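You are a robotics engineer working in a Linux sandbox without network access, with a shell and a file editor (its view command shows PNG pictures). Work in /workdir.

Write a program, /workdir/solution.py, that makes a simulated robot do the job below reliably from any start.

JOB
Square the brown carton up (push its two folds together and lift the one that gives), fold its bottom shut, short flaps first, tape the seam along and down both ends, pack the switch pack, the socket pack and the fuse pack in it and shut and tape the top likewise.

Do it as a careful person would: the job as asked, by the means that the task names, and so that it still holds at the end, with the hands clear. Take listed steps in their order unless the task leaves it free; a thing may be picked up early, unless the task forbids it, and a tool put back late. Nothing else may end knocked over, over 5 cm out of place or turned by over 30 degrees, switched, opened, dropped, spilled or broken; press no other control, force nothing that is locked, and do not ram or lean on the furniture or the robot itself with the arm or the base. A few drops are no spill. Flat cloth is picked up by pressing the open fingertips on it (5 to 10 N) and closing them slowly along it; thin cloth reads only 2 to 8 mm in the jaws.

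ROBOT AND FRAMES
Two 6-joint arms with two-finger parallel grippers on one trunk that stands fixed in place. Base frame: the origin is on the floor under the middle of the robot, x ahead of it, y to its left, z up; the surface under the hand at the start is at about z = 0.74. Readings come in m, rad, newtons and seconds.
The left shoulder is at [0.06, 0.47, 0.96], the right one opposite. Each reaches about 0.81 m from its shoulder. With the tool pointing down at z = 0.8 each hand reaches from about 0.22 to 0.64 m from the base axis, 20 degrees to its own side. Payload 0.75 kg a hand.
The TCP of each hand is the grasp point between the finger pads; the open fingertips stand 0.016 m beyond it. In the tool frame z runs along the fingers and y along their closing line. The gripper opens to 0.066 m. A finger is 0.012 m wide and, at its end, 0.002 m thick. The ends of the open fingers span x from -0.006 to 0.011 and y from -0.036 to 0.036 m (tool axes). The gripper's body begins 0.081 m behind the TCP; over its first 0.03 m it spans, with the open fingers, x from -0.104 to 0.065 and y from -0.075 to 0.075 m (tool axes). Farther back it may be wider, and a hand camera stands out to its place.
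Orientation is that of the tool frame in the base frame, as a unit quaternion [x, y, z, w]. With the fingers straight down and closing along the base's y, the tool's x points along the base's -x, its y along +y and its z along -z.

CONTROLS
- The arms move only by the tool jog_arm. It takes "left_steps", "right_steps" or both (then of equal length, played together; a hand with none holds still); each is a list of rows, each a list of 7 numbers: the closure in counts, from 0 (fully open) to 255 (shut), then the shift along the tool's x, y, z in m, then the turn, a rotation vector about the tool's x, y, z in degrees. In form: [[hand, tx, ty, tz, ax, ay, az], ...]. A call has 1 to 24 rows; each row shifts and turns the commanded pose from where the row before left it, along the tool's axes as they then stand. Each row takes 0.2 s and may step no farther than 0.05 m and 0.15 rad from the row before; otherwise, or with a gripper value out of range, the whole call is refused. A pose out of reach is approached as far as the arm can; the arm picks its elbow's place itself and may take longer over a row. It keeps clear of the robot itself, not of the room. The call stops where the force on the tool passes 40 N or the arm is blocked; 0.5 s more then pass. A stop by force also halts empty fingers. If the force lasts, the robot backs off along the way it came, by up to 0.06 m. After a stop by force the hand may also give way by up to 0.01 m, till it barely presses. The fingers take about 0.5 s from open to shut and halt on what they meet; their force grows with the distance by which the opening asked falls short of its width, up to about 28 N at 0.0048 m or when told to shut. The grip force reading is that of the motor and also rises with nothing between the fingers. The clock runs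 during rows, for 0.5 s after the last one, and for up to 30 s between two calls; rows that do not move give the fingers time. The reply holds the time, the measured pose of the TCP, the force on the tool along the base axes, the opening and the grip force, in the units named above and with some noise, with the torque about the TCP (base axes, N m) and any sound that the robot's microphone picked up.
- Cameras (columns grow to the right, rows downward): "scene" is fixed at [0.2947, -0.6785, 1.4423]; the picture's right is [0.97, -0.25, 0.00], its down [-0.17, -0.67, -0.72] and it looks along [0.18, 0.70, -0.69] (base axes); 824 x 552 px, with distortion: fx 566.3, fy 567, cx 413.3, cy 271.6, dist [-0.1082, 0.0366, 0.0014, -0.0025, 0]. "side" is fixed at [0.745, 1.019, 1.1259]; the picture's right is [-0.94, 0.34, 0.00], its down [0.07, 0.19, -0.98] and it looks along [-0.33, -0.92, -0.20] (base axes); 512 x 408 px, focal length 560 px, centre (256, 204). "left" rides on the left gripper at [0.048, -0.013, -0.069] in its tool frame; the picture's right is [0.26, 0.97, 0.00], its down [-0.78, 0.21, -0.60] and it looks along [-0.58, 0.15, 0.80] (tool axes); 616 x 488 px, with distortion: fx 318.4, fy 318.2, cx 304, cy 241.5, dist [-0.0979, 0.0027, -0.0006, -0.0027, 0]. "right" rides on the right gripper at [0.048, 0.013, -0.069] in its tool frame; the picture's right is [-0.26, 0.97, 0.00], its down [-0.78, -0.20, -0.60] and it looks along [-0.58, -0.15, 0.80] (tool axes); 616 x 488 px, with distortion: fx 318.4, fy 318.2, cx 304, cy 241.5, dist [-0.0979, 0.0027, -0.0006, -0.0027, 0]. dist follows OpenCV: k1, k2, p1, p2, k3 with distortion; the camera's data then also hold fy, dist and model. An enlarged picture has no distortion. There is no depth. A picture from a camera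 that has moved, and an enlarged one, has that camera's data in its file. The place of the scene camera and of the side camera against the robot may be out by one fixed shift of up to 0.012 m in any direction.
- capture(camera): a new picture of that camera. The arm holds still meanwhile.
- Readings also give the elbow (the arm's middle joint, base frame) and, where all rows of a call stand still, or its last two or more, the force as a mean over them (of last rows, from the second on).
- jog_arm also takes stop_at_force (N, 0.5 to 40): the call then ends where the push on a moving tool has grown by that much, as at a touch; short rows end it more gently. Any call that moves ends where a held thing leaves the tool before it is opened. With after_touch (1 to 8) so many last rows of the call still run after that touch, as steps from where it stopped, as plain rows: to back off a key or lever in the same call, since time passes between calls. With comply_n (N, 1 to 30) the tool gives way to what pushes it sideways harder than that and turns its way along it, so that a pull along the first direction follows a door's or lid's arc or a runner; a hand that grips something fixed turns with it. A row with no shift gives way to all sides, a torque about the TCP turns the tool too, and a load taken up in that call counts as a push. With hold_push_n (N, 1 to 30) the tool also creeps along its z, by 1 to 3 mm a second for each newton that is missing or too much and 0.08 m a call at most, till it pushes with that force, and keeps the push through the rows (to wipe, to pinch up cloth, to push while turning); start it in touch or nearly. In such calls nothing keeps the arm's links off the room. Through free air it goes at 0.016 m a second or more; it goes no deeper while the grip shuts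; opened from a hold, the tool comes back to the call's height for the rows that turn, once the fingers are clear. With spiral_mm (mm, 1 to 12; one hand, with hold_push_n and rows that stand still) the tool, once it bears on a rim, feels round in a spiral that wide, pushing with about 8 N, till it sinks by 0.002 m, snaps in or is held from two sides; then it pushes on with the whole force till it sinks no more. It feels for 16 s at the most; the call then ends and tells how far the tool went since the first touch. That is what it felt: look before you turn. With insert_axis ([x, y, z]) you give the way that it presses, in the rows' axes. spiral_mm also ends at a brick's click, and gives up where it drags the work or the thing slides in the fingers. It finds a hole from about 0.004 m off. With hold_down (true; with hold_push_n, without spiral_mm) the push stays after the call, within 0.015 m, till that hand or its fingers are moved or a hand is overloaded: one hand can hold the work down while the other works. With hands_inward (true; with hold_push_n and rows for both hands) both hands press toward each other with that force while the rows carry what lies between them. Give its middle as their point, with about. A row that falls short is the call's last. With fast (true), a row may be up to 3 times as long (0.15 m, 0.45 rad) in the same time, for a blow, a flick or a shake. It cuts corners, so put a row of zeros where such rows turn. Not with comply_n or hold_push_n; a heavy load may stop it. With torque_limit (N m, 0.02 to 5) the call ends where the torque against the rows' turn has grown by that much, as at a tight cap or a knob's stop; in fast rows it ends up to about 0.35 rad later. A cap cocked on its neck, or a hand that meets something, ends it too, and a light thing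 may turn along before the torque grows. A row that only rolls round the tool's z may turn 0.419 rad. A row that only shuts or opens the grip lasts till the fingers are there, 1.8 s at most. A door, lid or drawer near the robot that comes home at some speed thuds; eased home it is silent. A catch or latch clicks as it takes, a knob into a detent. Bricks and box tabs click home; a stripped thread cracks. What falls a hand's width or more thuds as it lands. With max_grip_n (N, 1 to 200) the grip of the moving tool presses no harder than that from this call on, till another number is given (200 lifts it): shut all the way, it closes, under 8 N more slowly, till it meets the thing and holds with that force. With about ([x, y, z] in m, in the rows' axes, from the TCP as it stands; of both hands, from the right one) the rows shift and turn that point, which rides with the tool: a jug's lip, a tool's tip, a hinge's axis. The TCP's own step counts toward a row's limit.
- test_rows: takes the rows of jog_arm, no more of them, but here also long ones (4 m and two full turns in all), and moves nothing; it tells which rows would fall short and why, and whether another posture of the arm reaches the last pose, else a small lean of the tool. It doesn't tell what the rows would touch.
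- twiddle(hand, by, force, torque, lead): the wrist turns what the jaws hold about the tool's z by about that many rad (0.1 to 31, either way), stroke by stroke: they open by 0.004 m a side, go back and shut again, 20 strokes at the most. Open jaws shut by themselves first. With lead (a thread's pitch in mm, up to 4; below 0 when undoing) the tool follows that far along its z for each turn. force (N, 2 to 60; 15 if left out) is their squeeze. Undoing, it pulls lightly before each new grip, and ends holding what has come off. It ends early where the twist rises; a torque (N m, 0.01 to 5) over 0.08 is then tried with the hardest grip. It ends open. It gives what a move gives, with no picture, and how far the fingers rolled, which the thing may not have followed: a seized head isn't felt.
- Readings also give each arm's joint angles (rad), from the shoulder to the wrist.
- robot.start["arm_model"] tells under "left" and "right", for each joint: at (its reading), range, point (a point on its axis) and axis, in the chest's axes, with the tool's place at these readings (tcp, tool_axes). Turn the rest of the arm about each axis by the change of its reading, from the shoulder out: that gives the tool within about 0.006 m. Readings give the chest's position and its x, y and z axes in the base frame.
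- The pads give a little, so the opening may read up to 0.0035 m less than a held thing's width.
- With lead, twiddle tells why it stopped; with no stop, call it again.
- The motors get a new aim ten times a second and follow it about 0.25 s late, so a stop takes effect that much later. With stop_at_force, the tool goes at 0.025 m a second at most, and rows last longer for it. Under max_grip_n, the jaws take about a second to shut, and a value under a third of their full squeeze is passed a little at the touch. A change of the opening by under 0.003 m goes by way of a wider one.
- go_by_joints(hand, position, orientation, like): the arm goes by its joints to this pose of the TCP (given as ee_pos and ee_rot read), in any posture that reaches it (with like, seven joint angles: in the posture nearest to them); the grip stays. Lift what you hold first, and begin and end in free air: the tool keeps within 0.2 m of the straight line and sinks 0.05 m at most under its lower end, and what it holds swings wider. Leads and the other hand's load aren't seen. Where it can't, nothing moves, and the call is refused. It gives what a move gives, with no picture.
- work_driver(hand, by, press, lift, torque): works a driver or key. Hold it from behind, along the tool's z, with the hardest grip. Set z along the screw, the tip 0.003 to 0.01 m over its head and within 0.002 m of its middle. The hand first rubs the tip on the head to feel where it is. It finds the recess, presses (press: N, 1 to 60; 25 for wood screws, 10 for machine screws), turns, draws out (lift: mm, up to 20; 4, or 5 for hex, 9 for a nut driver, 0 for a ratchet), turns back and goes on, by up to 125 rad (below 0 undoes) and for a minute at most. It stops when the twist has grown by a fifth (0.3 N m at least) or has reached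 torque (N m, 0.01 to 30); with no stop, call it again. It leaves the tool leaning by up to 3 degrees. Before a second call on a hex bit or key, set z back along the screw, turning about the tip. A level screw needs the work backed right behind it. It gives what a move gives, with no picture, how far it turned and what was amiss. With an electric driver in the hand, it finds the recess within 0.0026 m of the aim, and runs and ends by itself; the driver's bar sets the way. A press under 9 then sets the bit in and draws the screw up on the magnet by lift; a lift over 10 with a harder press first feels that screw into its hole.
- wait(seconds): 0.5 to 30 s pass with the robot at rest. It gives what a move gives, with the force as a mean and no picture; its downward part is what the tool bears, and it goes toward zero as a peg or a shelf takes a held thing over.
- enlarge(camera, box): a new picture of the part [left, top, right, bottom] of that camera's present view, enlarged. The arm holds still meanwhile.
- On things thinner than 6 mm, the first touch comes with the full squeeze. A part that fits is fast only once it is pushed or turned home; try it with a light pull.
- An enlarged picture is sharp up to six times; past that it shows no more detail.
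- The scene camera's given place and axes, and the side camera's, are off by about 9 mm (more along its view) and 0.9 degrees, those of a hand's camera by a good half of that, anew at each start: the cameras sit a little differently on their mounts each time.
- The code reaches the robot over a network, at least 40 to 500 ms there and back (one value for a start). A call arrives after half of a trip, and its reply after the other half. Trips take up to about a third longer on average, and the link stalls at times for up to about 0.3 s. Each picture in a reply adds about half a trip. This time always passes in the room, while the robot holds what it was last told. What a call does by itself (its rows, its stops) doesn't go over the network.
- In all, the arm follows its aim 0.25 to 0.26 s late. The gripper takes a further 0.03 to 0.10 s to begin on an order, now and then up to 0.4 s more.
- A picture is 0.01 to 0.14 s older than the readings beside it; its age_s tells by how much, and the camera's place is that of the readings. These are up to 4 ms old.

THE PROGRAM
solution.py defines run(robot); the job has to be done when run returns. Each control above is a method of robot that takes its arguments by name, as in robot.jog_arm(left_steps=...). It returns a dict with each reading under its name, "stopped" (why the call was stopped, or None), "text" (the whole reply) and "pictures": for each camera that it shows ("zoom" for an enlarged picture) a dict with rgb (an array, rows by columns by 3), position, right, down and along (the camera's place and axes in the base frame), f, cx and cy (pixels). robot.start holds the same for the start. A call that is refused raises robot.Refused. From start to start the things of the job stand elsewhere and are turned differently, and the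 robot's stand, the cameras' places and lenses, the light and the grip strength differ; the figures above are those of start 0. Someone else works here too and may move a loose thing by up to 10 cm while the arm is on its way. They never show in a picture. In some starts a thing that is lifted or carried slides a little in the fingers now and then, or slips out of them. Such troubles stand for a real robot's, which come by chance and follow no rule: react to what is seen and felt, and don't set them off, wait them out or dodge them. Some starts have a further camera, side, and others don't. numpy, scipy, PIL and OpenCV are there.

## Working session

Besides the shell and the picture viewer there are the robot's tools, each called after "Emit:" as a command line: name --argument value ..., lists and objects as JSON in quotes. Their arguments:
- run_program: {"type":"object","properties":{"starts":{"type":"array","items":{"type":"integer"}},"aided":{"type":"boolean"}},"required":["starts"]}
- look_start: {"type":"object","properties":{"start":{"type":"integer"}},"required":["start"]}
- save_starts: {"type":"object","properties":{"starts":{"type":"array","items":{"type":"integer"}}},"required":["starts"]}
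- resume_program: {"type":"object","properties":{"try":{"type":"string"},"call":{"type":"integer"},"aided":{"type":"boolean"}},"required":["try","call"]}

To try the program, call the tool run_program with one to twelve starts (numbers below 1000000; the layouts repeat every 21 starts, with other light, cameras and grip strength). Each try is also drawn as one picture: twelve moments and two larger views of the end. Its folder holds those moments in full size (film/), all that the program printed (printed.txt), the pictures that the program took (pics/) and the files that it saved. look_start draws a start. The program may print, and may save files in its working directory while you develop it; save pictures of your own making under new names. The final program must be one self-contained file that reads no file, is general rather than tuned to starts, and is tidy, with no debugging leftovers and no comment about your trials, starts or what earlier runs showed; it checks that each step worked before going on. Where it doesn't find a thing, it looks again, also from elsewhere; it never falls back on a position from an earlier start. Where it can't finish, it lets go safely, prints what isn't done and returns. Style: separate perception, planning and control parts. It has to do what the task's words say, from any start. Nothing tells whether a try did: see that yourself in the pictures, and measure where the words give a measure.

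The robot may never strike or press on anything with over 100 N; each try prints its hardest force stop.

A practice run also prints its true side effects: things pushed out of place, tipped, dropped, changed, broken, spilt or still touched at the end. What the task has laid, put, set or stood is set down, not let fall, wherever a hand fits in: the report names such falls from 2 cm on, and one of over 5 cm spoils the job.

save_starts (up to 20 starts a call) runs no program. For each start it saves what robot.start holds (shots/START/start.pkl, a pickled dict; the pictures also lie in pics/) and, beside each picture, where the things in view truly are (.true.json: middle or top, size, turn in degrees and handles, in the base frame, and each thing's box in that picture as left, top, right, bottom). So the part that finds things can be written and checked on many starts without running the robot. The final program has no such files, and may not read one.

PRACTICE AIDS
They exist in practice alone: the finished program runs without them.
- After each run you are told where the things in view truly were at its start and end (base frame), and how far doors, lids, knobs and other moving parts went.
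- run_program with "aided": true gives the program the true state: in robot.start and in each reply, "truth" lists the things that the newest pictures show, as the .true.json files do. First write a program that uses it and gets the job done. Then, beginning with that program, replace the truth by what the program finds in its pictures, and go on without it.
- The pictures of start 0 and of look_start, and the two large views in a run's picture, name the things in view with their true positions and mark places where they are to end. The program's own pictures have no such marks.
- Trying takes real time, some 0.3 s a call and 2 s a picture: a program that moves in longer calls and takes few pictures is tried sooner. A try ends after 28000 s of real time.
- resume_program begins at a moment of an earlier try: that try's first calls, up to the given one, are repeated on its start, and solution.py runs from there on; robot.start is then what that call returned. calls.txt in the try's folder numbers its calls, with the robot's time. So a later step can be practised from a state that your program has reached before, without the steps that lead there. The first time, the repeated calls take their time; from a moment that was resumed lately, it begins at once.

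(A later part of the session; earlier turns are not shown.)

```bash
cd /workdir && ls src dev && wc -l src/*.py solution.py && tail -30 solution.py
```

```text
dev:
aid.py
an1.py
an2.py
an3.py
cal3.py
cal4.py
calba.py
calba2.py
calfit.py
calmod.py
d1.py
dbg.py
design.py
e1.py
e10.py
e11.py
e12.py
e13.py
e14.py
e15.py
e16.py
e17.py
e18.py
e19.py
e2.py
e20.py
e21.py
e22.py
e23.py
e24.py
e25.py
e26.py
e27.py
e28.py
e29.py
e3.py
e30.py
e31.py
e32.py
e33.py
e34.py
e35.py
e36.py
e37.py
e38.py
e39.py
e4.py
e5.py
e6.py
e7.py
e8.py
e9.py
ed.py
ev.py
go.sh
gunview.py
h1.py
h2.py
h3.py
h4.py
lay.py
lay2.py
lib.py
mall.sh
mk.sh
mock.py
mont.py
off.py
roller.py
s1.py
slides.py
st.py
t1.py
t2.py
t3.py
t4.py
tab.py
vis.py
x1.py

src:
mk.sh
p1_geometry.py
p2_things.py
p3_control.py
p4_planning.py
p5_moves.py
p6_views.py
p7_fitting.py
p8_eyes.py
p9_job.py
   308 src/p1_geometry.py
   193 src/p2_things.py
   139 src/p3_control.py
   266 src/p4_planning.py
   424 src/p5_moves.py
   178 src/p6_views.py
   177 src/p7_fitting.py
   229 src/p8_eyes.py
   506 src/p9_job.py
  2597 solution.py
  5017 total
        log('     rips', n); RIPS.append(n)
        if way is TAPING['cut']: log('  strip', RIPS, f3(s.grip.point - s.seen.point), show=True)
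        if way is TAPING['beside']: RIPS.clear()
        return n
    def lift_off(s): log('  SNAG', sys.exc_info()[1], RIPS, f3(s.place()), f3(s.grip.point - s.seen.point), show=True); super().lift_off()
RIPS = []
def run(robot):
    global given_mount
    spy = Spy(robot); first = 0; t0 = time.time()
    if RESUME:
        st = pickle.loads(zlib.decompress(base64.b64decode(RESUME))); given_mount = lambda r, h: st['mounts'][h]
        spy.n = st['n'] + 1; spy.start = robot.wait(seconds=0.5); spy.keep(spy.start)
    job = spy.job = Job(spy)
    if RESUME:
        first = st['k']; spy.truth = {**st['truth'], **spy.truth} if spy.truth else {}
        for h in HANDS: a = job.arms[h]; a.offsets, a.seat, a.camera, _ = st['arms'][h]; job.control.take_over(h)
        job.scene.__dict__.update(unplain(st['scene']).__dict__); job.work = unplain(st['work']); job.control.opening.update(st['opening'])
        job.eyes.card, job.eyes.shift, job.eyes.mounts = st['card'], st['shift'], st['mounts']; job.control.command.update(st['command'])
    try:
        for k, (name, step) in list(enumerate(job.steps()))[first:LAST + 1]:
            pickle.dump(dict(k=k, n=spy.n, truth=spy.truth, arms=arm_state(job.arms), scene=plain(job.scene), work=plain(job.work), opening=job.control.opening, command=job.control.command,
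                             card=job.eyes.card, shift=job.eyes.shift, mounts=job.eyes.mounts), open('state%d.pkl' % k, 'wb'))
            log('== %d %s @%d %.0fs %s' % (k, name, spy.n, time.time() - t0, brief(spy) if spy.truth else ''), show=True)
            (EXPERIMENT(job, spy) if EXPERIMENT else step())
    except Exception as e:
        log('TROUBLE', repr(e), [(f.name, f.lineno) for f in traceback.extract_tb(e.__traceback__)][1:], show=True)
    log('end @%d %s' % (spy.n, brief(spy) if spy.truth else ''), show=True)
    pickle.dump(JOINTS, open('joints.pkl', 'wb'))
    if not EXPERIMENT: job.withdraw()
RESUME=b'eJydWHtATNkfn94P78i2hNlYWvJMm34yJ1ouZstrJW1iqjumNDM13UHJbtZi07Xsmiy7LHlnbd55d9pCngmthESJooc8Vl71O/c1zXSbGdw/5s4953vO+X6+7+9JtEx520NAPws1rqTZHI3YmjRTaPyczUgrQqUmZBpqvHWoSjlPIQyTqAilgh6xVEjkuKbZBGkdhisIFa6ZoXHFwC3iROR3r25hcFP5rJFJnl9joDKwfajf1ac4aRkbEc9SXXR9kb0y+AsMHL3lkl8+axQGohFNXdpbnLSIk8zTYFmjE2n+SEsiIorQiINIe6lSScwklNEz45k9HmbOPXvQKxADj17Rm+AycwRATbaKnRdBhMmE0ZKwORTXMhv9IZkdvfxyl43UBhg4+SxjdOr5fzBQ4UVxeg2XtaIJTkZvKbQfEYOB3bttB/eujMNAqky1V3hqPS5rg/lMYfiTtRULZO0YftI7xd/D0tE+p/7YVjalnuOno660hBGK2IhwXFeaLc6TFggpg7Og+hd07mcYPNp5WT/z1uMxUNO/bYCl02o9iZ6n0Xhh4J+0Nw+jkr/SCnJSFsOouV8nWjjKsDk4oS8cnSFWOMX0AWoMwOHhQc67bRGoccdCPMBCw8LZwiieEk7WIIFh4TBmwQnHTqqOxXW50RlgebnXu3J+wbvnGNBQO3RawFPUIWRKri9yMJC2jnp+11eURPi+iuqip4hQxIIQKUEojZJEs8wZo2C5LXhHmdMFDGbX0YrAQNVgCkADTtrIJIrwKDwWKcwAaTUDFZeQVnLlXESJ3FGtUqC3pWR+RCy9DD4Mpp0HA+UsbgH74KRVdMRcJdFs9xwHxW8rJpQ0+QlpoVAiywBVF6nnEmkXK1MTM5XRuIJe6RPAmHbTvqx8uuqhV0XMlhHNBWSUhLMt1nTgacoSxLmIESpA1O3CZYNYyfBJqq17FQ/ssgmXyNw5mcg8aHGUdz8y6fGSHhisQK/uRybrsO1pYLNHRbQn4TIvLbHsf0ah6ys+CpfykBujYIFfZdUMSc5neMD5JAaBAw44MAScv5kO8MT3A96ZD2ueJCqKBW1o1iBgLhc0B8Md2/QHPtEHc7mEjkQY3E9b83Cdvbwwn6nP3Knng8DQ7msQTNNsc8fW+tPHg7nJBHAMXqRCpssVfTDTWtN+aQLMJy24mg4ag9MGvfDj4dyldjizE4PHkbZ9UxZ9jG5aq/BwISGJxoWz1frFht6EfrFRzPl+MW1qcuQLVER/eVkvNV6jhvKKMJDF8g/+3k8p4FMuR/o4MxNcsSFoodjgckYlBXXHE340L0TDtRv2Y7BkA717Ey8SBLEVL35KVUqFifjZjITV3C06Iw/WqbC4DKMNI1oSNhHqZBZeGOHSCeSlE1a7/IpOW3ChcoNRrintduMHilAlQSjluuBNEHF+yGQtDG5BOkXhDCFgQkMT/H9BAqqZYjF4gKrsshY3kXxE+uAHMe15yLgD4uiS44Pg06HFFHweEQv/OmVk/dtiMJNRgrYOboJfxJZBECbQpWMTyUdonx/2tOdR8Mn3CVXdW4hFfPymqDjzT1lEpURUNbFBlK9/WjAjkzB4jCuKDerfdBblB8oP13/3FtzalAD4VKwAipBFOyjWYnAPV5vzLOA69dk+FINsoDNiAUbKSYP+/+EWYBmuVKp0orosTT+QV9M67YqB+0xJjoFaxrv5cfaxL20AyDKZ8IqBJ4zmjFbNRpKYXtVcRWPtiTblvF1LxlTN3PrmVbN2X5/pWujitmqyrTacSa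RROMGquvkoq1q2IUHOhkwO2R1CS3t7ANfq3KQ6IJSIAKNgfwzkU8pz/Y9uu1jpt9TqPKHfnTh9tIuKkONCqSQMtVpREkKvH+XN6auqdCVtMBis5NquCiHF9jd6OfcMlW6eZWAg3YMOxvwGn2XWSM6tYKpj9IfLb+Z+9oh5e5otoQqPZcSZrTciO2WATa3bnqEJ9lFGM6kK/eFy5E+rKUt/jcvONonyHBLl+WZdI1e0M9x0jKIjFXvDoKJ6aZVee9/SvL5Iq5jeGoPaBvYZ0+rzrZ9P+pRtYt/L+jmjN9AzVrExsAVGGOvXVkrNrD/LmbN+5ybrL1Yjx5eo5LGMOKiEjt6dFWp5dNyAmWFKFT5Aro4iIiQqlSQOFXozVXiYUhFLqNRhhGY1wkFTakgbRThDshqZyRKNr1moZplmssZVbCa2XqKRPSKtwom4aJxaYi4dpkn6iZm1IM28Nf7+/uMb0UP/iAWEJjTJd9DvqdA9834qcBEOwX6cORwErVrT6cqSBDhqxW/Je1/+Bbs8WRPhMOJPaO8o7jAjegnQoGWySlkVdbqshjvbAn38l+TrdMV/5LXFy8fAgj/GevWJmwoOBk2Qz988AhpYJbZYSq8bW3PeDnvTWAvwE1kZN+ffFr3JtW+3IlSi/Z686rrjv2i+z9fH1d2GxkN2HrLfYOS3d4Pz0Tx1DtrSIH/pYye4p4jTwDRbad7CiSugu7lZSWjJXpP8aTZ3fZTqnw8E1xx9i7MrYHFM4dM7P5fC+8rcIYl1NaCLqirz0J5zoE2NZvnRrqfA6r9HX+vnqYZd/fd3r/Aqg0VuUwLlmkqD/AnElmj4mb7OZC9b0piA2oNAFkFXBcjleZtZM2AHndsQfOPQka3Q/0Bd0vWNiXDViUWXCZKAMRj49qzFfuDyeYnbjZS94N27INfh3yUZEgIrOrsZxdiOUgxk+Lnl4MsCYEFen2FCj8kmRfecTO4AkWqef3Ug8+TRN6KR5nk3t3ZL1H7ny3tuo1Q3YcLGDSuWLoDsPGS/Qc7r9IyV76Ha531DM72D/gLksHG2j56sAAfX7Aht57rPJH/ujW2CNgXnw4fSkgcNKytgr+ye0hd5pdBlx3K7g7U1oHBDaX6w+DzUfB/mMiUhB4o8t1+ae08JV2ZXph+Xl8He+/zeeshNqDayq5lAkBTZDf3S2lOTVrEo6uEoBlhNYf9Y+zJ3yLKHpHVsmCRKokJeTC/0tY3Z/KVIUFcINEvRrpFiNMZOVGTL89LOHoa8CWVIuqdo2JgseiIJVSNH7JfW/+LkqksTa9Z9+ptXjfxdA16XbTt73sqHN/HO0axDYxc7/sTr5flFhzOsmQlCt/wx/IegCEkLDLWyulv5yG82yJ2u87kaPefm5IEJJXysVx3eibyHdOEOpyKs3i03CrgTqXdkNLVGZ2H09vXrM17m8Y9KmZbr4vnsJH9COuWQTaucKcxRRu7Fl2m0WRL5qt61smtkDLXfwma8CJ63+dLJrZh/ZLtONbcLFrfAS7/RO3auHRpumBf2GlqfF51LZZaTpGac7FFlri5of49/4P2EoMbUPsv5Ew+Sl+6IaCfhODF4Ca3HiRolS6T+Ucr5KK1piz+D/u0teW09cFYl6PsJsWDA5lPwRcKcvvcWPDaUkLT+LezQ83DyyFUg6xSuqL9fAhTS+sEdTz4GwWsWHn3ZUAtW3leGBwxNhBYpDf5/DiQhVw1MTp7uX4/oul3qf6exvMREdBT0tOsYlnoR9FjyeNKR7qfBr9UJwCNkF2CCtWvkGiQn0joUj1Mqwo2ApPv5i1XA3d09R+xZDWNG2Bduia42CZJh+QkQGH1MzxsHyVxvXANSqXSMR8hV0BrxNsI+lwWJ8xc6iM3ZtDbUVFpbdcXlW2Bf2FO02zkI/FnbRxTaPhCcFg4S9d/fDdViw0Rv02JE30d6i0bNwkXU97LO00WDbd3osUsXL44I9Boq2lV3NZN6r1U4QIfFPiLrRY6Qou+3rDP0CDkmmrjiE/hN2edAvdoJXkgdTb8XZ40H1PjTq37gXnwnSPGR8ezdCDbNWs5TqihPGWdGXZbd4IrCw3RPYj/+OkKQJA5qqani/SE0kRfoBEDaUMVihGI2XbI/wMBeppuMFNKHsF9q0iZMKZejmpcha1EvTGLxdboxfuvUndgFYPvigvOhlFSgCSgWBCcbVChlOOzSse5hQ5LHRpRAabBVw9ngB/Cf+nt227bfBb0my8hBYx5C8SPP9XvP9oWPgtzi3P4rh9l7Nvyw5sAdIPlyyfFdZQ+g5ygvm8ej7kImAdIYjLLqlx9ft977LhD+uHWpz9YL8NrpYW1/vfterHrvKFy0804tWLPT1qHBcR8s/WbqF7Ms9sDQnOHrB9RvhluPjrHH/KthXe+CwB5ri0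DG7vgXabaH4OCf+m7ZE1gEi3x7v2j0rWZZRRU5aj3DdSrylvk+TR/eWiiZLYrO3ZZZEbbFh9qAq8CMLvJ5M04kbPg9M2ptKr2ISvyyCENH0V621dtn/uULSuj020GFmpDDxL1Jh3MdH9NMk9ZypVpB0F1EZLUhSdPbNNgcaf1XRhpw852lHNQjGdbKXT91zjNdD8XnhnwRgErdG+IZ6y5froDl8wJL1y8shb3K6ztuQqWuk+PUMLun58Ae4mDiiewcIHjlp/nXCYfts+Qz1vUsg94vQ0q9t3H1UORzo0yC7T4/OxzfCewPyu63qkgCNz/LOwdCTDNZ0vtn7IfQfCiskgqn5lfA29MOn4idXwpvW+2b+KamBjR8FnOmVfh56NP1RtkoeQ4UHPt6/7q1U6EqpGhSv0/LYPqhMRtt/+aYVKsH/B/ph/Vk'
```

Emit:
resume_program --try "066_start16" --call 284 --aided true

```text
start 16: the program ran to its end; ended at 1283 s after 233 calls; force stops 1, the hardest at 40 N; side effects: none; picture: runs/067_start16/film.png
truly, at the start (base frame, m): brown carton middle [0.307, -0.133, 0.742], turned -85.0 degrees; switch pack middle [0.241, 0.068, 0.757], turned 128.0 degrees; brown carton inside top [0.262, -0.137, 0.818], turned -85.0 degrees; socket pack middle [0.392, 0.076, 0.759], turned -18.0 degrees; fuse pack middle [0.602, -0.17, 0.757], turned 92.0 degrees; brown carton back top flap middle [0.408, -0.275, 0.751], turned to 0.0 degrees (shut 90.0, open 0.0); brown carton right top flap middle [0.408, -0.31, 0.744], turned to -0.0 degrees (shut 90.0, open 0.0); brown carton left top flap middle [0.388, -0.091, 0.748], turned to 0.0 degrees (shut 90.0, open 0.0); brown carton left wall middle [0.303, -0.098, 0.748], turned to 2.0 degrees (shut 90.0, open 0.0); brown carton back wall middle [0.32, -0.283, 0.751], turned to 178.0 degrees (shut 90.0, open 0.0); brown carton right wall middle [0.323, -0.318, 0.744], turned to 2.0 degrees (shut 90.0, open 0.0); red tape gun middle [0.443, -0.465, 0.769], turned 16.0 degrees; brown carton front top flap middle [0.395, -0.125, 0.742], turned to 0.0 degrees (shut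 90.0, open 0.0); brown carton left bottom flap middle [0.219, -0.106, 0.748], turned to 0.0 degrees (shut 90.0, open 0.0); brown carton back bottom flap middle [0.231, -0.291, 0.751], turned to 0.0 degrees (shut 90.0, open 0.0); brown carton right bottom flap middle [0.238, -0.325, 0.744], turned to -0.0 degrees (shut 90.0, open 0.0)
truly, at the end (base frame, m): brown carton middle [0.45, -0.033, 0.792], turned -52.0 degrees; switch pack middle [0.42, -0.12, 0.764], turned 128.0 degrees; socket pack middle [0.416, -0.117, 0.8], turned -52.0 degrees; fuse pack middle [0.354, -0.036, 0.764], turned -51.0 degrees
truly, parts that move: brown carton back top flap turns from 90 (shut) to 0 (open) degrees: 0 at the start, -33.5 to 3.4 on the way, -3.1 at the end; brown carton right top flap turns from 90 (shut) to 0 (open) degrees: -0 at the start, -103.4 to 104.2 on the way, 73.7 at the end; brown carton left top flap turns from 90 (shut) to 0 (open) degrees: 0 at the start, -103.1 to 98.7 on the way, 86.4 at the end; brown carton left wall turns from 90 (shut) to 0 (open) degrees: 2 at the start, 2 to 88 on the way, 88 at the end; brown carton back wall turns from 90 (shut) to 0 (open) degrees: 178 at the start, 92 to 178 on the way, 92 at the end; brown carton right wall turns from 90 (shut) to 0 (open) degrees: 2 at the start, 2 to 88 on the way, 88 at the end; brown carton front top flap turns from 90 (shut) to 0 (open) degrees: 0 at the start, -30.7 to 33.7 on the way, 16.1 at the end; brown carton left bottom flap turns from 90 (shut) to 0 (open) degrees: 0 at the start, 0 to 90.2 on the way, 89.7 at the end
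== 6 open the top flaps wide @285 0s (378 -91 792) y-43 h90 u-0 c92 (-0 0 1 1)
== 7 pack the switch pack @323 38s (374 -90 792) y-46 h90 u-0 c92 (-60 -60 -17 -15)
== 8 pack the socket pack @344 67s (373 -90 792) y-46 h90 u-0 c92 (-60 -60 -17 -15)
359 see held n2 q[0.33] 0s none err(2 -1 2) err(2 -1 2)
== 9 pack the fuse pack @372 110s (373 -90 792) y-46 h90 u-0 c92 (-60 -60 -17 -15)
== 10 fold the top shut @409 163s (368 -87 792) y-47 h90 u-0 c92 (-60 -60 -17 -15)
480 ['swing:2147', 'fold_top'] STOP stopped in row 2 (right hand): the force on the tool passed its limit at 40 N (the readings are from after the
TROUBLE Failure('the top flaps do not stay folded') [('fold_top', 2179)]
end @515 (391 -82 792) y-52 h90 u-0 c92 (86 74 -3 16)
```

```bash
cd /workdir && cat src/p9_job.py
```

```text
# ======================================================================================
# The job
# ======================================================================================

CLAMPING, DRAGGING, HOLDING = 6, 9, 12           # newtons
STRIP_RIPS = 17                                  # a whole strip is heard to rip off the roll this often
CREASING = 8                                     # seconds that a crease is held for it to set


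def stage(plans, index, shifts=None):
    """The poses of one stage for each hand."""
    return {hand: [(point + (shifts or {}).get(hand, 0), tool) for point, tool in plan.stages[index]]
            for hand, plan in plans.items()}


class Job:
    """The steps of the job. Each looks before it acts, checks its result and tries again if need be."""

    def __init__(self, robot):
        self.scene, self.control = Scene(), Control(robot)
        self.arms, self.planner = self.control.arms, Planner(self.control, self.scene)
        self.mover = Mover(self.control, self.planner)
        self.eyes = Eyes(self.control, self.mover, self.scene)
        self.work = WORK
        self.way_off = None                      # by which the left hand leaves the carton, while it holds it
        self.set_down = None                     # lays down what a hand holds, if one does

    def steps(self):
        return [("look the table over", self.eyes.survey),
                ("square the carton up", self.square),
                ("stand the carton bottom up", lambda: self.turn_over(-90)),
                ("fold the bottom shut", self.fold_bottom),
                ("tape the bottom", self.tape),
                ("stand the carton on its bottom", lambda: self.turn_over(180)),
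                ("open the top flaps wide", self.splay),
                *[(f"pack the {name}", lambda name=name: self.pack(name)) for name in PACK_SIZES],
                ("fold the top shut", self.fold_top),
                ("tape the top", self.tape)]

    # ---------------------------------------------------------------- shared parts

    def best(self, hand, plans, without=(), touch=(), opening=OPEN, least=-0.004):
        """The best of the plans that leave room, or None."""
        ranked = self.planner.rank(hand, plans, self.scene.boxes(without), opening, touch)
        return next((plan for plan in ranked if plan.room > least), None)

    def both(self, make, without, touch, openings, least=-0.004):
        """The best plans for the two hands together."""
        self.control.opening.update(zip(HANDS, openings))
        boxes = self.scene.boxes(without)
        return self.planner.pair({hand: self.planner.rank(hand, make(self.arms[hand]), boxes, touch=touch)
                                  for hand in HANDS}, least)

    def begin(self, plans):
        self.mover.reach_both({hand: plan.path[0] for hand, plan in plans.items()})

    def begin_alone(self, hand, plan, allowed=None):
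        """Bring a hand to the start of its plan, with the other one out of the plan's way."""
        partner = self.control.aim[other(hand)]
        if self.planner.clearance(hand, plan.path, [], touch=("table",), partner=partner).min() < 0.02:
            self.mover.park(other(hand))
        self.mover.reach(hand, plan.path[0], allowed)

    # ---------------------------------------------------------------- making room

    def slide(self, hand, plan):
        self.control.opening[hand] = plan.label
        self.begin_alone(hand, plan)
        (start, _), (end, tool) = plan.stages[1] + plan.stages[2]
        self.mover.follow({hand: [(start + 0.006 * Z, plan.stages[1][0][1])]}, 0.015)
        self.mover.follow({hand: plan.stages[1]}, 0.003, 2, push={hand: -DRAGGING * Z})
        way = (end - start) / max(np.linalg.norm(end - start), 0.01)
        self.mover.follow({hand: plan.stages[2]}, 0.008, 2, push={hand: DRAGGING * (0.35 * way - Z)})
        self.mover.follow({hand: plan.stages[3]}, 0.008)

    def slides(self, pack, zone):
        """Ways to slide a pack to a better place, the best first: the hand, its plan and the pack there."""
        places, badness = pack_places(self.scene, pack, zone, self.work, self.arms["left"].shoulder)
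        moves = places - places[0]
        cost = badness + 0.1 * np.linalg.norm(moves[:, :2], axis=1) + np.abs(moves[:, 2]) / 9000
        cost[~moves.any(1) | (badness > max(0.7 * badness[0], badness[0] - 0.015))] = np.inf
        reached = np.array([stretch(places, self.arms[hand].shoulder) < 0.03 for hand in HANDS])
        cost = np.where(reached & reached[:, :1], cost, np.inf)
        for _ in range(40):
            side, index = np.unravel_index(cost.argmin(), cost.shape)
            if np.isinf(cost[side, index]):
                return
            plans = sliding_plans(places[0], places[index], pack.size[2] * Z, pack.size)
            plan = self.best(HANDS[side], plans, touch=(pack.name,), least=0.002)
            if plan is not None:
                yield HANDS[side], plan, Pack(pack.name, *places[index], pack.size)
            cost[side, (np.abs(places - places[index]) < (0.035, 0.035, 40)).all(1)] = np.inf

    def slide_pack(self, name, zone, suits=lambda pack: True):
        """Slide a pack to a better place, one that suits if there is any. Returns whether it could."""
        chosen = None
        for option in itertools.islice(self.slides(self.scene.packs[name], zone), 6):
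            if suits(option[2]):
                chosen = option
                break
            chosen = chosen or option
        if chosen:
            hand, plan, goal = chosen
            self.slide(hand, plan)
            self.eyes.find_pack(goal, hand)
        return bool(chosen)

    def clear(self, zone, gather=False):
        """Slide the packs out of a zone and, if asked, into the left hand's reach."""
        slides = dict.fromkeys(self.scene.packs, 3)
        while True:
            far = {name: stretch(pack.centre, self.arms["left"].shoulder) for name, pack in self.scene.packs.items()}
            relay = [RELAY] if gather and max(far.values()) > 0.03 else []
            zones = {name: zone + (relay if far[name] < 0 else []) for name in sorted(far, key=far.get, reverse=True)}
            astray = [name for name in zones if pack_gap(self.scene.packs[name], zones[name]) < 0 or gather and far[name] > 0]
            moved = next((name for name in astray if slides[name] and self.slide_pack(name, zones[name])), None)
            if moved is None:
                return
            slides[moved] -= 1

    def make_room(self):
        """Slide the packs and the flat carton till the hands have room at both folds."""
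        for _ in range(4):
            flat, goal = self.scene.carton, squaring_place(self.scene, self.arms["left"].shoulder)
            halfway = replace(flat, x=(flat.x + goal.x) / 2, y=(flat.y + goal.y) / 2, yaw=(flat.yaw + goal.yaw) / 2)
            self.clear(squaring_zone(goal) + [halfway.ground()] + work_zone(self.work), gather=True)
            if np.linalg.norm(goal.centre - flat.centre) < 0.005 and goal.yaw == flat.yaw:
                return
            plans = sliding_plans((flat.x, flat.y, flat.yaw), (goal.x, goal.y, goal.yaw), vec(-0.04, 0, 0.0125), (1, 1))
            options = [(plan, hand) for hand in HANDS if (plan := self.best(hand, plans, touch=("carton", "table")))]
            if not options:
                return
            plan, hand = max(options, key=lambda option: option[0].score)
            self.slide(hand, plan)
            self.eyes.find_carton(goal, [flat])

    # ---------------------------------------------------------------- squaring and turning

    def square(self):
        self.work = work_place(self.scene)
        for force, wider in ((22, 0), (25, 0.003), (25, -0.003), (28, 0), (28, 0.005), (28, -0.005), (28, 0.002)):
            if self.scene.carton.corner < 10:
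                self.make_room()
            before = self.scene.carton
            opened = self.push_folds(force if before.corner < 10 else 6, wider)
            likely = [before, with_corner(before, 55)]
            carton = self.eyes.find_carton(with_corner(before, 92, SQUARING_SLIDE * (before.corner < 10)) if opened else before,
                                           likely)
            if abs(carton.corner - 90) < 9:
                return
        raise Failure("the carton does not stay square")

    def push_folds(self, force, wider):
        """Open the carton past square and hold it there. Returns whether it gave."""
        control, mover, carton = self.control, self.mover, self.scene.carton
        plans = self.both(lambda arm: squaring_plans(arm, carton), ("carton",), ("table",),
                          (SQUARING_OPENINGS["left"], SQUARING_OPENINGS["right"] + wider), -0.005)
        left_down = {"left": -4 * Z}
        down = {**left_down, "right": -4 * Z * (carton.corner < 10)}
        above, beside, touching, seated = ({hand: [plan.stages[index][k]] for hand, plan in plans.items()}
                                           for index, k in ((1, 0), (1, 1), (2, 0), (2, 1)))

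        def span():
            return np.linalg.norm(control.pose("left")[0] - control.pose("right")[0])

        self.begin(plans)
        mover.follow(above, 0.015)
        mover.follow(beside, 0.003)
        stopped = (mover.follow(touching, 0.002, squeeze=3) or mover.follow(seated, hold=2, push=down, squeeze=4)
                   or mover.follow(seated, hold=3, push=down, squeeze=force))
        flat = span()
        stopped = (stopped or mover.follow(stage(plans, 3), 0.003, push=left_down, squeeze=force)
                   or mover.follow(stage(plans, 4), 0.005, push=left_down, squeeze=min(force, 10)))
        if stopped or carton.corner < 10 and flat - span() < 0.005:
            mover.follow(above, 0.005)
            mover.follow(stage(plans, 0), 0.015)
            return False
        if not mover.follow(stage(plans, 5), 0.005, squeeze=4):
            mover.follow(stage(plans, 6), 0.006)
        mover.shift("left", 0.1 * Z - 0.04 * carton.axes[:, 0])
        for _ in range(6):
            if control.shortfall("right")[2] < -0.005 or mover.shift("right", -0.008 * Z, 0.004):
                break
        control.wait(CREASING)
        mover.shift("right", 0.13 * Z + 0.06 * carton.axes[:, 0], 0.01)
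        return True

    def turn_over(self, roll):
        """Roll the carton about its length between both hands and set it down at the work place."""
        for _ in range(3):
            self.clear(work_zone(self.work))
            carton = self.scene.carton
            flaps = (carton.lower, carton.upper) if roll == 180 else (carton.upper, carton.lower)
            goal = replace(self.work, upper=flaps[0], lower=flaps[1], corner=90 if roll == 180 else carton.corner)
            self.carry(carton, goal, {roll, -roll} if roll == 180 else {roll})
            carton = self.eyes.find_carton(goal)
            if np.linalg.norm(carton.centre - goal.centre) < 0.025 and abs(carton.yaw - goal.yaw) < 8:
                return
            roll = 0

    def carry(self, carton, goal, rolls):
        options = []
        for roll in rolls:
            try:
                options.append(self.both(lambda arm: turning_plans(arm, carton, goal, roll), ("carton",), (),
                                         (0, OPEN), -0.008))
            except Failure:
                continue
        if not options:
            raise Failure("the hands cannot turn the carton over")
        plans, follow = max(options, key=lambda both: sum(plan.score for plan in both.values())), self.mover.follow
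        self.begin(plans)
        follow(stage(plans, 1))
        follow(stage(plans, 2), 0.004)
        follow(stage(plans, 2), hold=4, squeeze=CLAMPING)
        follow(stage(plans, 3), 0.02, squeeze=CLAMPING)
        follow(stage(plans, 4), 0.006, squeeze=CLAMPING)
        self.scene.carton = goal
        follow(stage(plans, 5), 0.005)
        follow(stage(plans, 6))

    # ---------------------------------------------------------------- flaps

    def swing(self, long, goal, rest, hold=CREASING):
        """Swing the short or the long flaps to an angle and see where they come to rest."""
        carton, sides = self.scene.carton, (2, 3) if long else (0, 1)
        plans = self.both(lambda arm: flap_plans(arm, carton, long, goal), [f"carton upper flap {k}" for k in sides],
                          ("carton", *PACK_SIZES), (0, 0), -0.012)
        self.begin(plans)
        self.mover.follow(stage(plans, 1), 0.012)
        through = self.mover.insist(stage(plans, 2))
        if through:
            self.control.wait(hold)
        self.mover.follow(stage(plans, 3 if through else 1), 0.015)
        if not through:
            self.mover.follow(stage(plans, 0), 0.015)
        upper = [rest if k in sides else max(angle, 86) if long and goal > 0 else angle
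                 for k, angle in enumerate(carton.upper)]
        return self.eyes.find_carton(replace(carton, upper=tuple(upper)), [carton]).upper

    def fold_bottom(self):
        for _ in range(4):
            flaps = self.swing(False, 158, 88)
            if min(flaps[:2]) > 76 and min(self.swing(True, 94, 53, 5)[2:]) > 40:
                return
        raise Failure("the bottom flaps do not stay folded")

    def splay(self):
        for long, goal, rest, enough in ((False, -105, -60, -45), (True, -34, -18, -11)):
            for _ in range(2):
                if max(self.swing(long, goal, rest, 6)[2 * long:2 * long + 2]) < enough:
                    break

    def fold_top(self):
        """The packs keep the short flaps from being creased, so they are held till a long one lies on them."""
        for _ in range(4):
            if min(self.scene.carton.upper[:2]) < 45:
                self.swing(False, 104, 60)
            if self.scene.carton.upper[3] < 12:
                self.tuck()
            if self.scene.carton.upper[3] >= 12 and min(self.swing(True, 94, 53, 5)[2:]) > 35:
                return
        raise Failure("the top flaps do not stay folded")

    def tuck(self):
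        carton, follow = self.scene.carton, self.mover.follow
        plans = self.both(lambda arm: tucking_plans(arm, carton), [f"carton upper flap {k}" for k in (0, 1, 3)],
                          ("carton", *PACK_SIZES), (0, OPEN), -0.015)
        self.begin(plans)
        follow(stage(plans, 1), 0.012)
        follow(stage(plans, 2), 0.006)
        for pose, opening in zip(plans["right"].stages[3], TUCKING_OPENINGS):
            self.control.opening["right"] = opening
            follow({"right": [pose]}, 0.005)
        self.control.wait(CREASING)
        self.control.opening["right"] = OPEN
        follow(stage(plans, 4), 0.012)
        self.eyes.find_carton(replace(carton, upper=(86, 86, carton.upper[2], 24)), [carton])

    # ---------------------------------------------------------------- packing

    def packing_plans(self, pack):
        """The best grip for which the left hand can both pick the pack up and put it in, with its plan."""
        best, slots = None, pack_slots(self.scene, pack)
        for grip, cost in pack_grips(pack):
            pick = self.best("left", [picking_plan(pack, grip)], (pack.name,), ("table",), least=0)
            place = pick and self.placing(pack, slots, grip)
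            if place and (best is None or pick.score + place.score - cost > best[0]):
                best = pick.score + place.score - cost, grip, pick
        return best and best[1:]

    def placing(self, pack, slots, grip):
        plans = [placing_plan(self.scene.carton, slot, grip) for slot in slots]
        return self.best("left", plans, (pack.name,), (*PACK_SIZES, "table", "carton lower"), pack.size[1], -0.008)

    def pack(self, name):
        for _ in range(8):
            pack = self.eyes.find_pack(self.scene.packs[name], nearer_hand(self.arms, self.scene.packs[name].centre))
            if is_inside(self.scene.carton, pack):
                return
            found = self.packing_plans(pack)
            if found is None:
                if not self.slide_pack(name, [], self.packing_plans):
                    break
                continue
            try:
                self.put_in(pack, *found)
            except Slip:
                self.release("left")
        raise Failure(f"the {name} is not in the carton")

    def take_up(self, hand, plan, width, force):
        """Shut the hand on a thing. Returns whether it has it; if not, the hand has gone up again."""
        self.control.grip(hand, 0, max_grip_n=force)
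        if abs(self.control.width(hand) - width) < 0.005:
            return True
        self.control.grip(hand, OPEN)
        self.mover.follow({hand: plan.stages[0]})
        return False

    def release(self, hand):
        self.arms[hand].held, self.arms[hand].load, self.set_down = np.zeros((0, 4)), (0.0, np.zeros(3)), None
        self.control.grip(hand, OPEN)

    def lay_back(self, hand, plan, index, allowed=None):
        """Put what the hand holds back where the plan's stage of that index took it."""
        self.begin_alone(hand, replace(plan, path=plan.path[::-1]), allowed)
        (point, tool), = plan.stages[index]
        self.mover.follow({hand: [(point + 0.025 * Z, tool)]}, 0.015)
        self.mover.follow({hand: [(point, tool)]}, 0.005)
        self.release(hand)
        self.mover.follow({hand: plan.stages[0]}, 0.015)

    def put_in(self, pack, grip, pick):
        control, mover, scene, eyes = self.control, self.mover, self.scene, self.eyes
        control.opening["left"] = OPEN
        self.begin_alone("left", pick)
        mover.follow({"left": pick.stages[1]}, 0.008)
        if not self.take_up("left", pick, pack.size[1], 200):
            return
        self.arms["left"].held, self.set_down = grip.spheres(pack.spheres()), lambda: self.lay_back("left", pick, 1)
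        del scene.packs[pack.name]
        try:
            mover.follow({"left": pick.stages[2]}, 0.01)
            control.check_hold("left", pack.size[1])
            place = self.placing(pack, pack_slots(scene, pack), grip)
            self.begin_alone("left", place)
            control.check_hold("left", pack.size[1])
            views = eyes.look(["right"], scene.carton.at(0, 0, 0.1), 0.33, 35)
            body = [Box(pack.name, np.zeros(3), np.eye(3), np.array(pack.size) / 2)]
            grip = eyes.find_held("left", grip, body, pack.name, [*views, eyes.take("left")]) or grip
            eyes.find_carton(scene.carton, hands=["right"], views=views)
            slot = min(pack_slots(scene, pack), key=lambda own: abs(wrap(own.yaw - place.label.yaw)))
            place, pack = placing_plan(scene.carton, slot, grip), slot
            mover.follow({"left": place.stages[0] + place.stages[1]}, 0.008)
            mover.follow({"left": place.stages[2]}, 0.004)
        finally:
            scene.packs[pack.name] = pack
        self.release("left")
        mover.follow({"left": place.stages[3]}, 0.012)

    # ---------------------------------------------------------------- taping

    def tape(self):
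        home = self.eyes.find_gun()
        for _ in range(3):
            try:
                self.take_gun(home)
                taped = self.lay_tape() or self.lay_tape()
                self.set_down()
            except Slip:
                self.release("right")
                self.scene.gun, taped = home, False
            carton = self.eyes.find_carton(self.scene.carton, [replace(self.scene.carton, upper=(87, 87, 52, 52))])
            if taped and min(carton.upper[2:]) > 70:
                self.scene.carton = replace(carton, upper=SHUT_FLAPS)
                return
            self.eyes.find_gun()
        raise Failure("the tape does not run over the whole seam")

    def gun_level(self, path):
        """Whether the gun never hangs with its upper side down on the path, which it would slip from."""
        return (self.arms["right"].pose(path)[1] @ GUN_SLANT.T)[:, 2, 2].min() > -0.25

    def take_gun(self, home):
        for _ in range(4):
            plan = self.best("right", gun_plans(self.scene.gun), ("gun handle",), ("table",), least=-0.012)
            if plan is None:
                break
            self.control.opening["right"] = OPEN
            self.begin_alone("right", plan)
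            self.mover.follow({"right": plan.stages[1]})
            self.mover.follow({"right": plan.stages[2]}, 0.008)
            if self.take_up("right", plan, HANDLE_WIDTH, 200):
                def put_back():
                    self.lay_back("right", back, 2, self.gun_level)
                    self.scene.gun = home

                arm = self.arms["right"]
                back = self.best("right", gun_plans(home), ("gun",), ("table",), least=-0.012) or plan
                arm.held, arm.load = GUN_GRIP.spheres(GUN_SPHERES), (GUN_MASS, GUN_GRIP.in_tool(GUN_BALANCE))
                self.scene.gun, self.set_down = None, put_back
                self.mover.follow({"right": plan.stages[3]}, 0.012)
                self.control.check_hold("right", HANDLE_WIDTH)
                return
            self.eyes.find_gun()
        raise Failure("the tape gun cannot be picked up")

    def hold_carton(self, astride, gun_plan):
        """The left hand presses on the shut flaps, clear of the gun's way."""
        control, planner = self.control, self.planner
        control.opening["left"] = OPEN if astride else 0
        sweep = planner.along({"right": [pose for poses in gun_plan.stages for pose in poses]}, 0.02)["right"]

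        def merit(plan):
            apart = min(planner.clearance("left", plan.path, [], touch=("table",), partner=q).min() for q in sweep)
            return plan.score + 3 * min(apart / 0.03, 1)

        plans = planner.rank("left", holding_plans(self.arms["left"], self.scene.carton, astride),
                             self.scene.boxes(("carton upper",)), touch=("carton", *PACK_SIZES))
        if not plans:
            raise Failure("the left hand cannot hold the carton")
        plan = max(plans, key=merit)
        self.mover.reach("left", plan.path[0])
        self.mover.follow({"left": plan.stages[1]}, 0.012)
        self.mover.follow({"left": plan.stages[1]}, hold=3, push={"left": -HOLDING * Z})
        self.way_off = plan.stages[2]

    def let_go_of_carton(self):
        if self.way_off:
            self.mover.follow({"left": self.way_off}, 0.01)
            self.mover.park("left")
        self.way_off = None

    def lay_tape(self):
        """Bring the gun to the seam, see how it sits and run a strip. Returns whether all of the strip took."""
        scene, eyes, views = self.scene, self.eyes, []
        plan = self.best("right", [taping_plan(scene.carton, GUN_GRIP)], ("carton", *PACK_SIZES), ("table",),
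                         HANDLE_WIDTH, -0.02)
        if plan is None:
            raise Failure("the gun cannot reach the seam")
        self.begin_alone("right", plan, self.gun_level)
        self.control.check_hold("right", HANDLE_WIDTH)
        for slope, bearing in ((25, 178), (45, 210)):
            views += eyes.look(["left"], scene.carton.at(0.12, 0, SHUT + 0.07), 0.36, slope,
                               side=heading(scene.carton.yaw + bearing))
        grip = eyes.find_held("right", GUN_GRIP, GUN_PARTS, "gun", views) or GUN_GRIP
        roller = Roller(self.mover, eyes.find_carton(scene.carton, hands=["left"], views=views), grip)
        self.hold_carton(True, taping_plan(scene.carton, grip, ("up", "held")))
        try:
            return self.run_strip(roller)
        except Snag:
            roller.lift_off()
            return False
        finally:
            self.let_go_of_carton()

    def run_strip(self, roller):
        """Up one end, along the seam and down the other end. The tape rips off its roll wherever it takes."""
        roller.roll(TAPING["beside"], step=0.015)
        first = roller.roll(TAPING["up"], X)
        if first < 2:
            raise Snag("the tape does not take")
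        top = roller.roll(TAPING["over"]) + roller.climb(TAPING["over"][-1])
        top += roller.roll(TAPING["on"]) + roller.roll(TAPING["held"], Z)
        if top < 3:
            raise Snag("the tape does not take")
        self.scene.carton = replace(self.scene.carton, upper=SHUT_FLAPS)
        self.let_go_of_carton()
        top += roller.roll(TAPING["along"], Z)
        self.hold_carton(False, taping_plan(roller.carton, roller.grip, ("round", "down", "cut")))
        top += roller.roll(TAPING["round"])
        if roller.place()[2] > 0:
            raise Snag("the roller does not get round the corner")
        last = roller.roll(TAPING["down"], -X, 0.003)
        heard = len(self.control.sounds)
        roller.roll(TAPING["cut"], step=0.006)
        return last >= 2 and first + top + last >= STRIP_RIPS and "snap" in self.control.sounds[heard:]

    # ---------------------------------------------------------------- ending

    def withdraw(self):
        """Lay down what is held and take both hands clear."""
        try:
            if self.set_down is not None:
                self.set_down()
        finally:
            for hand in HANDS:
                self.mover.park(hand)


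def run(robot):
    job = Job(robot)
    steps = job.steps()
    try:
        while steps:
            steps[0][1]()
            steps.pop(0)
    except (Failure, robot.Refused) as trouble:
        print(f"Stopped: {trouble}. Not done: {'; '.join(name for name, _ in steps)}.")
    try:
        job.withdraw()
    except (Failure, robot.Refused) as trouble:
        print(f"The hands could not be cleared: {trouble}.")
```

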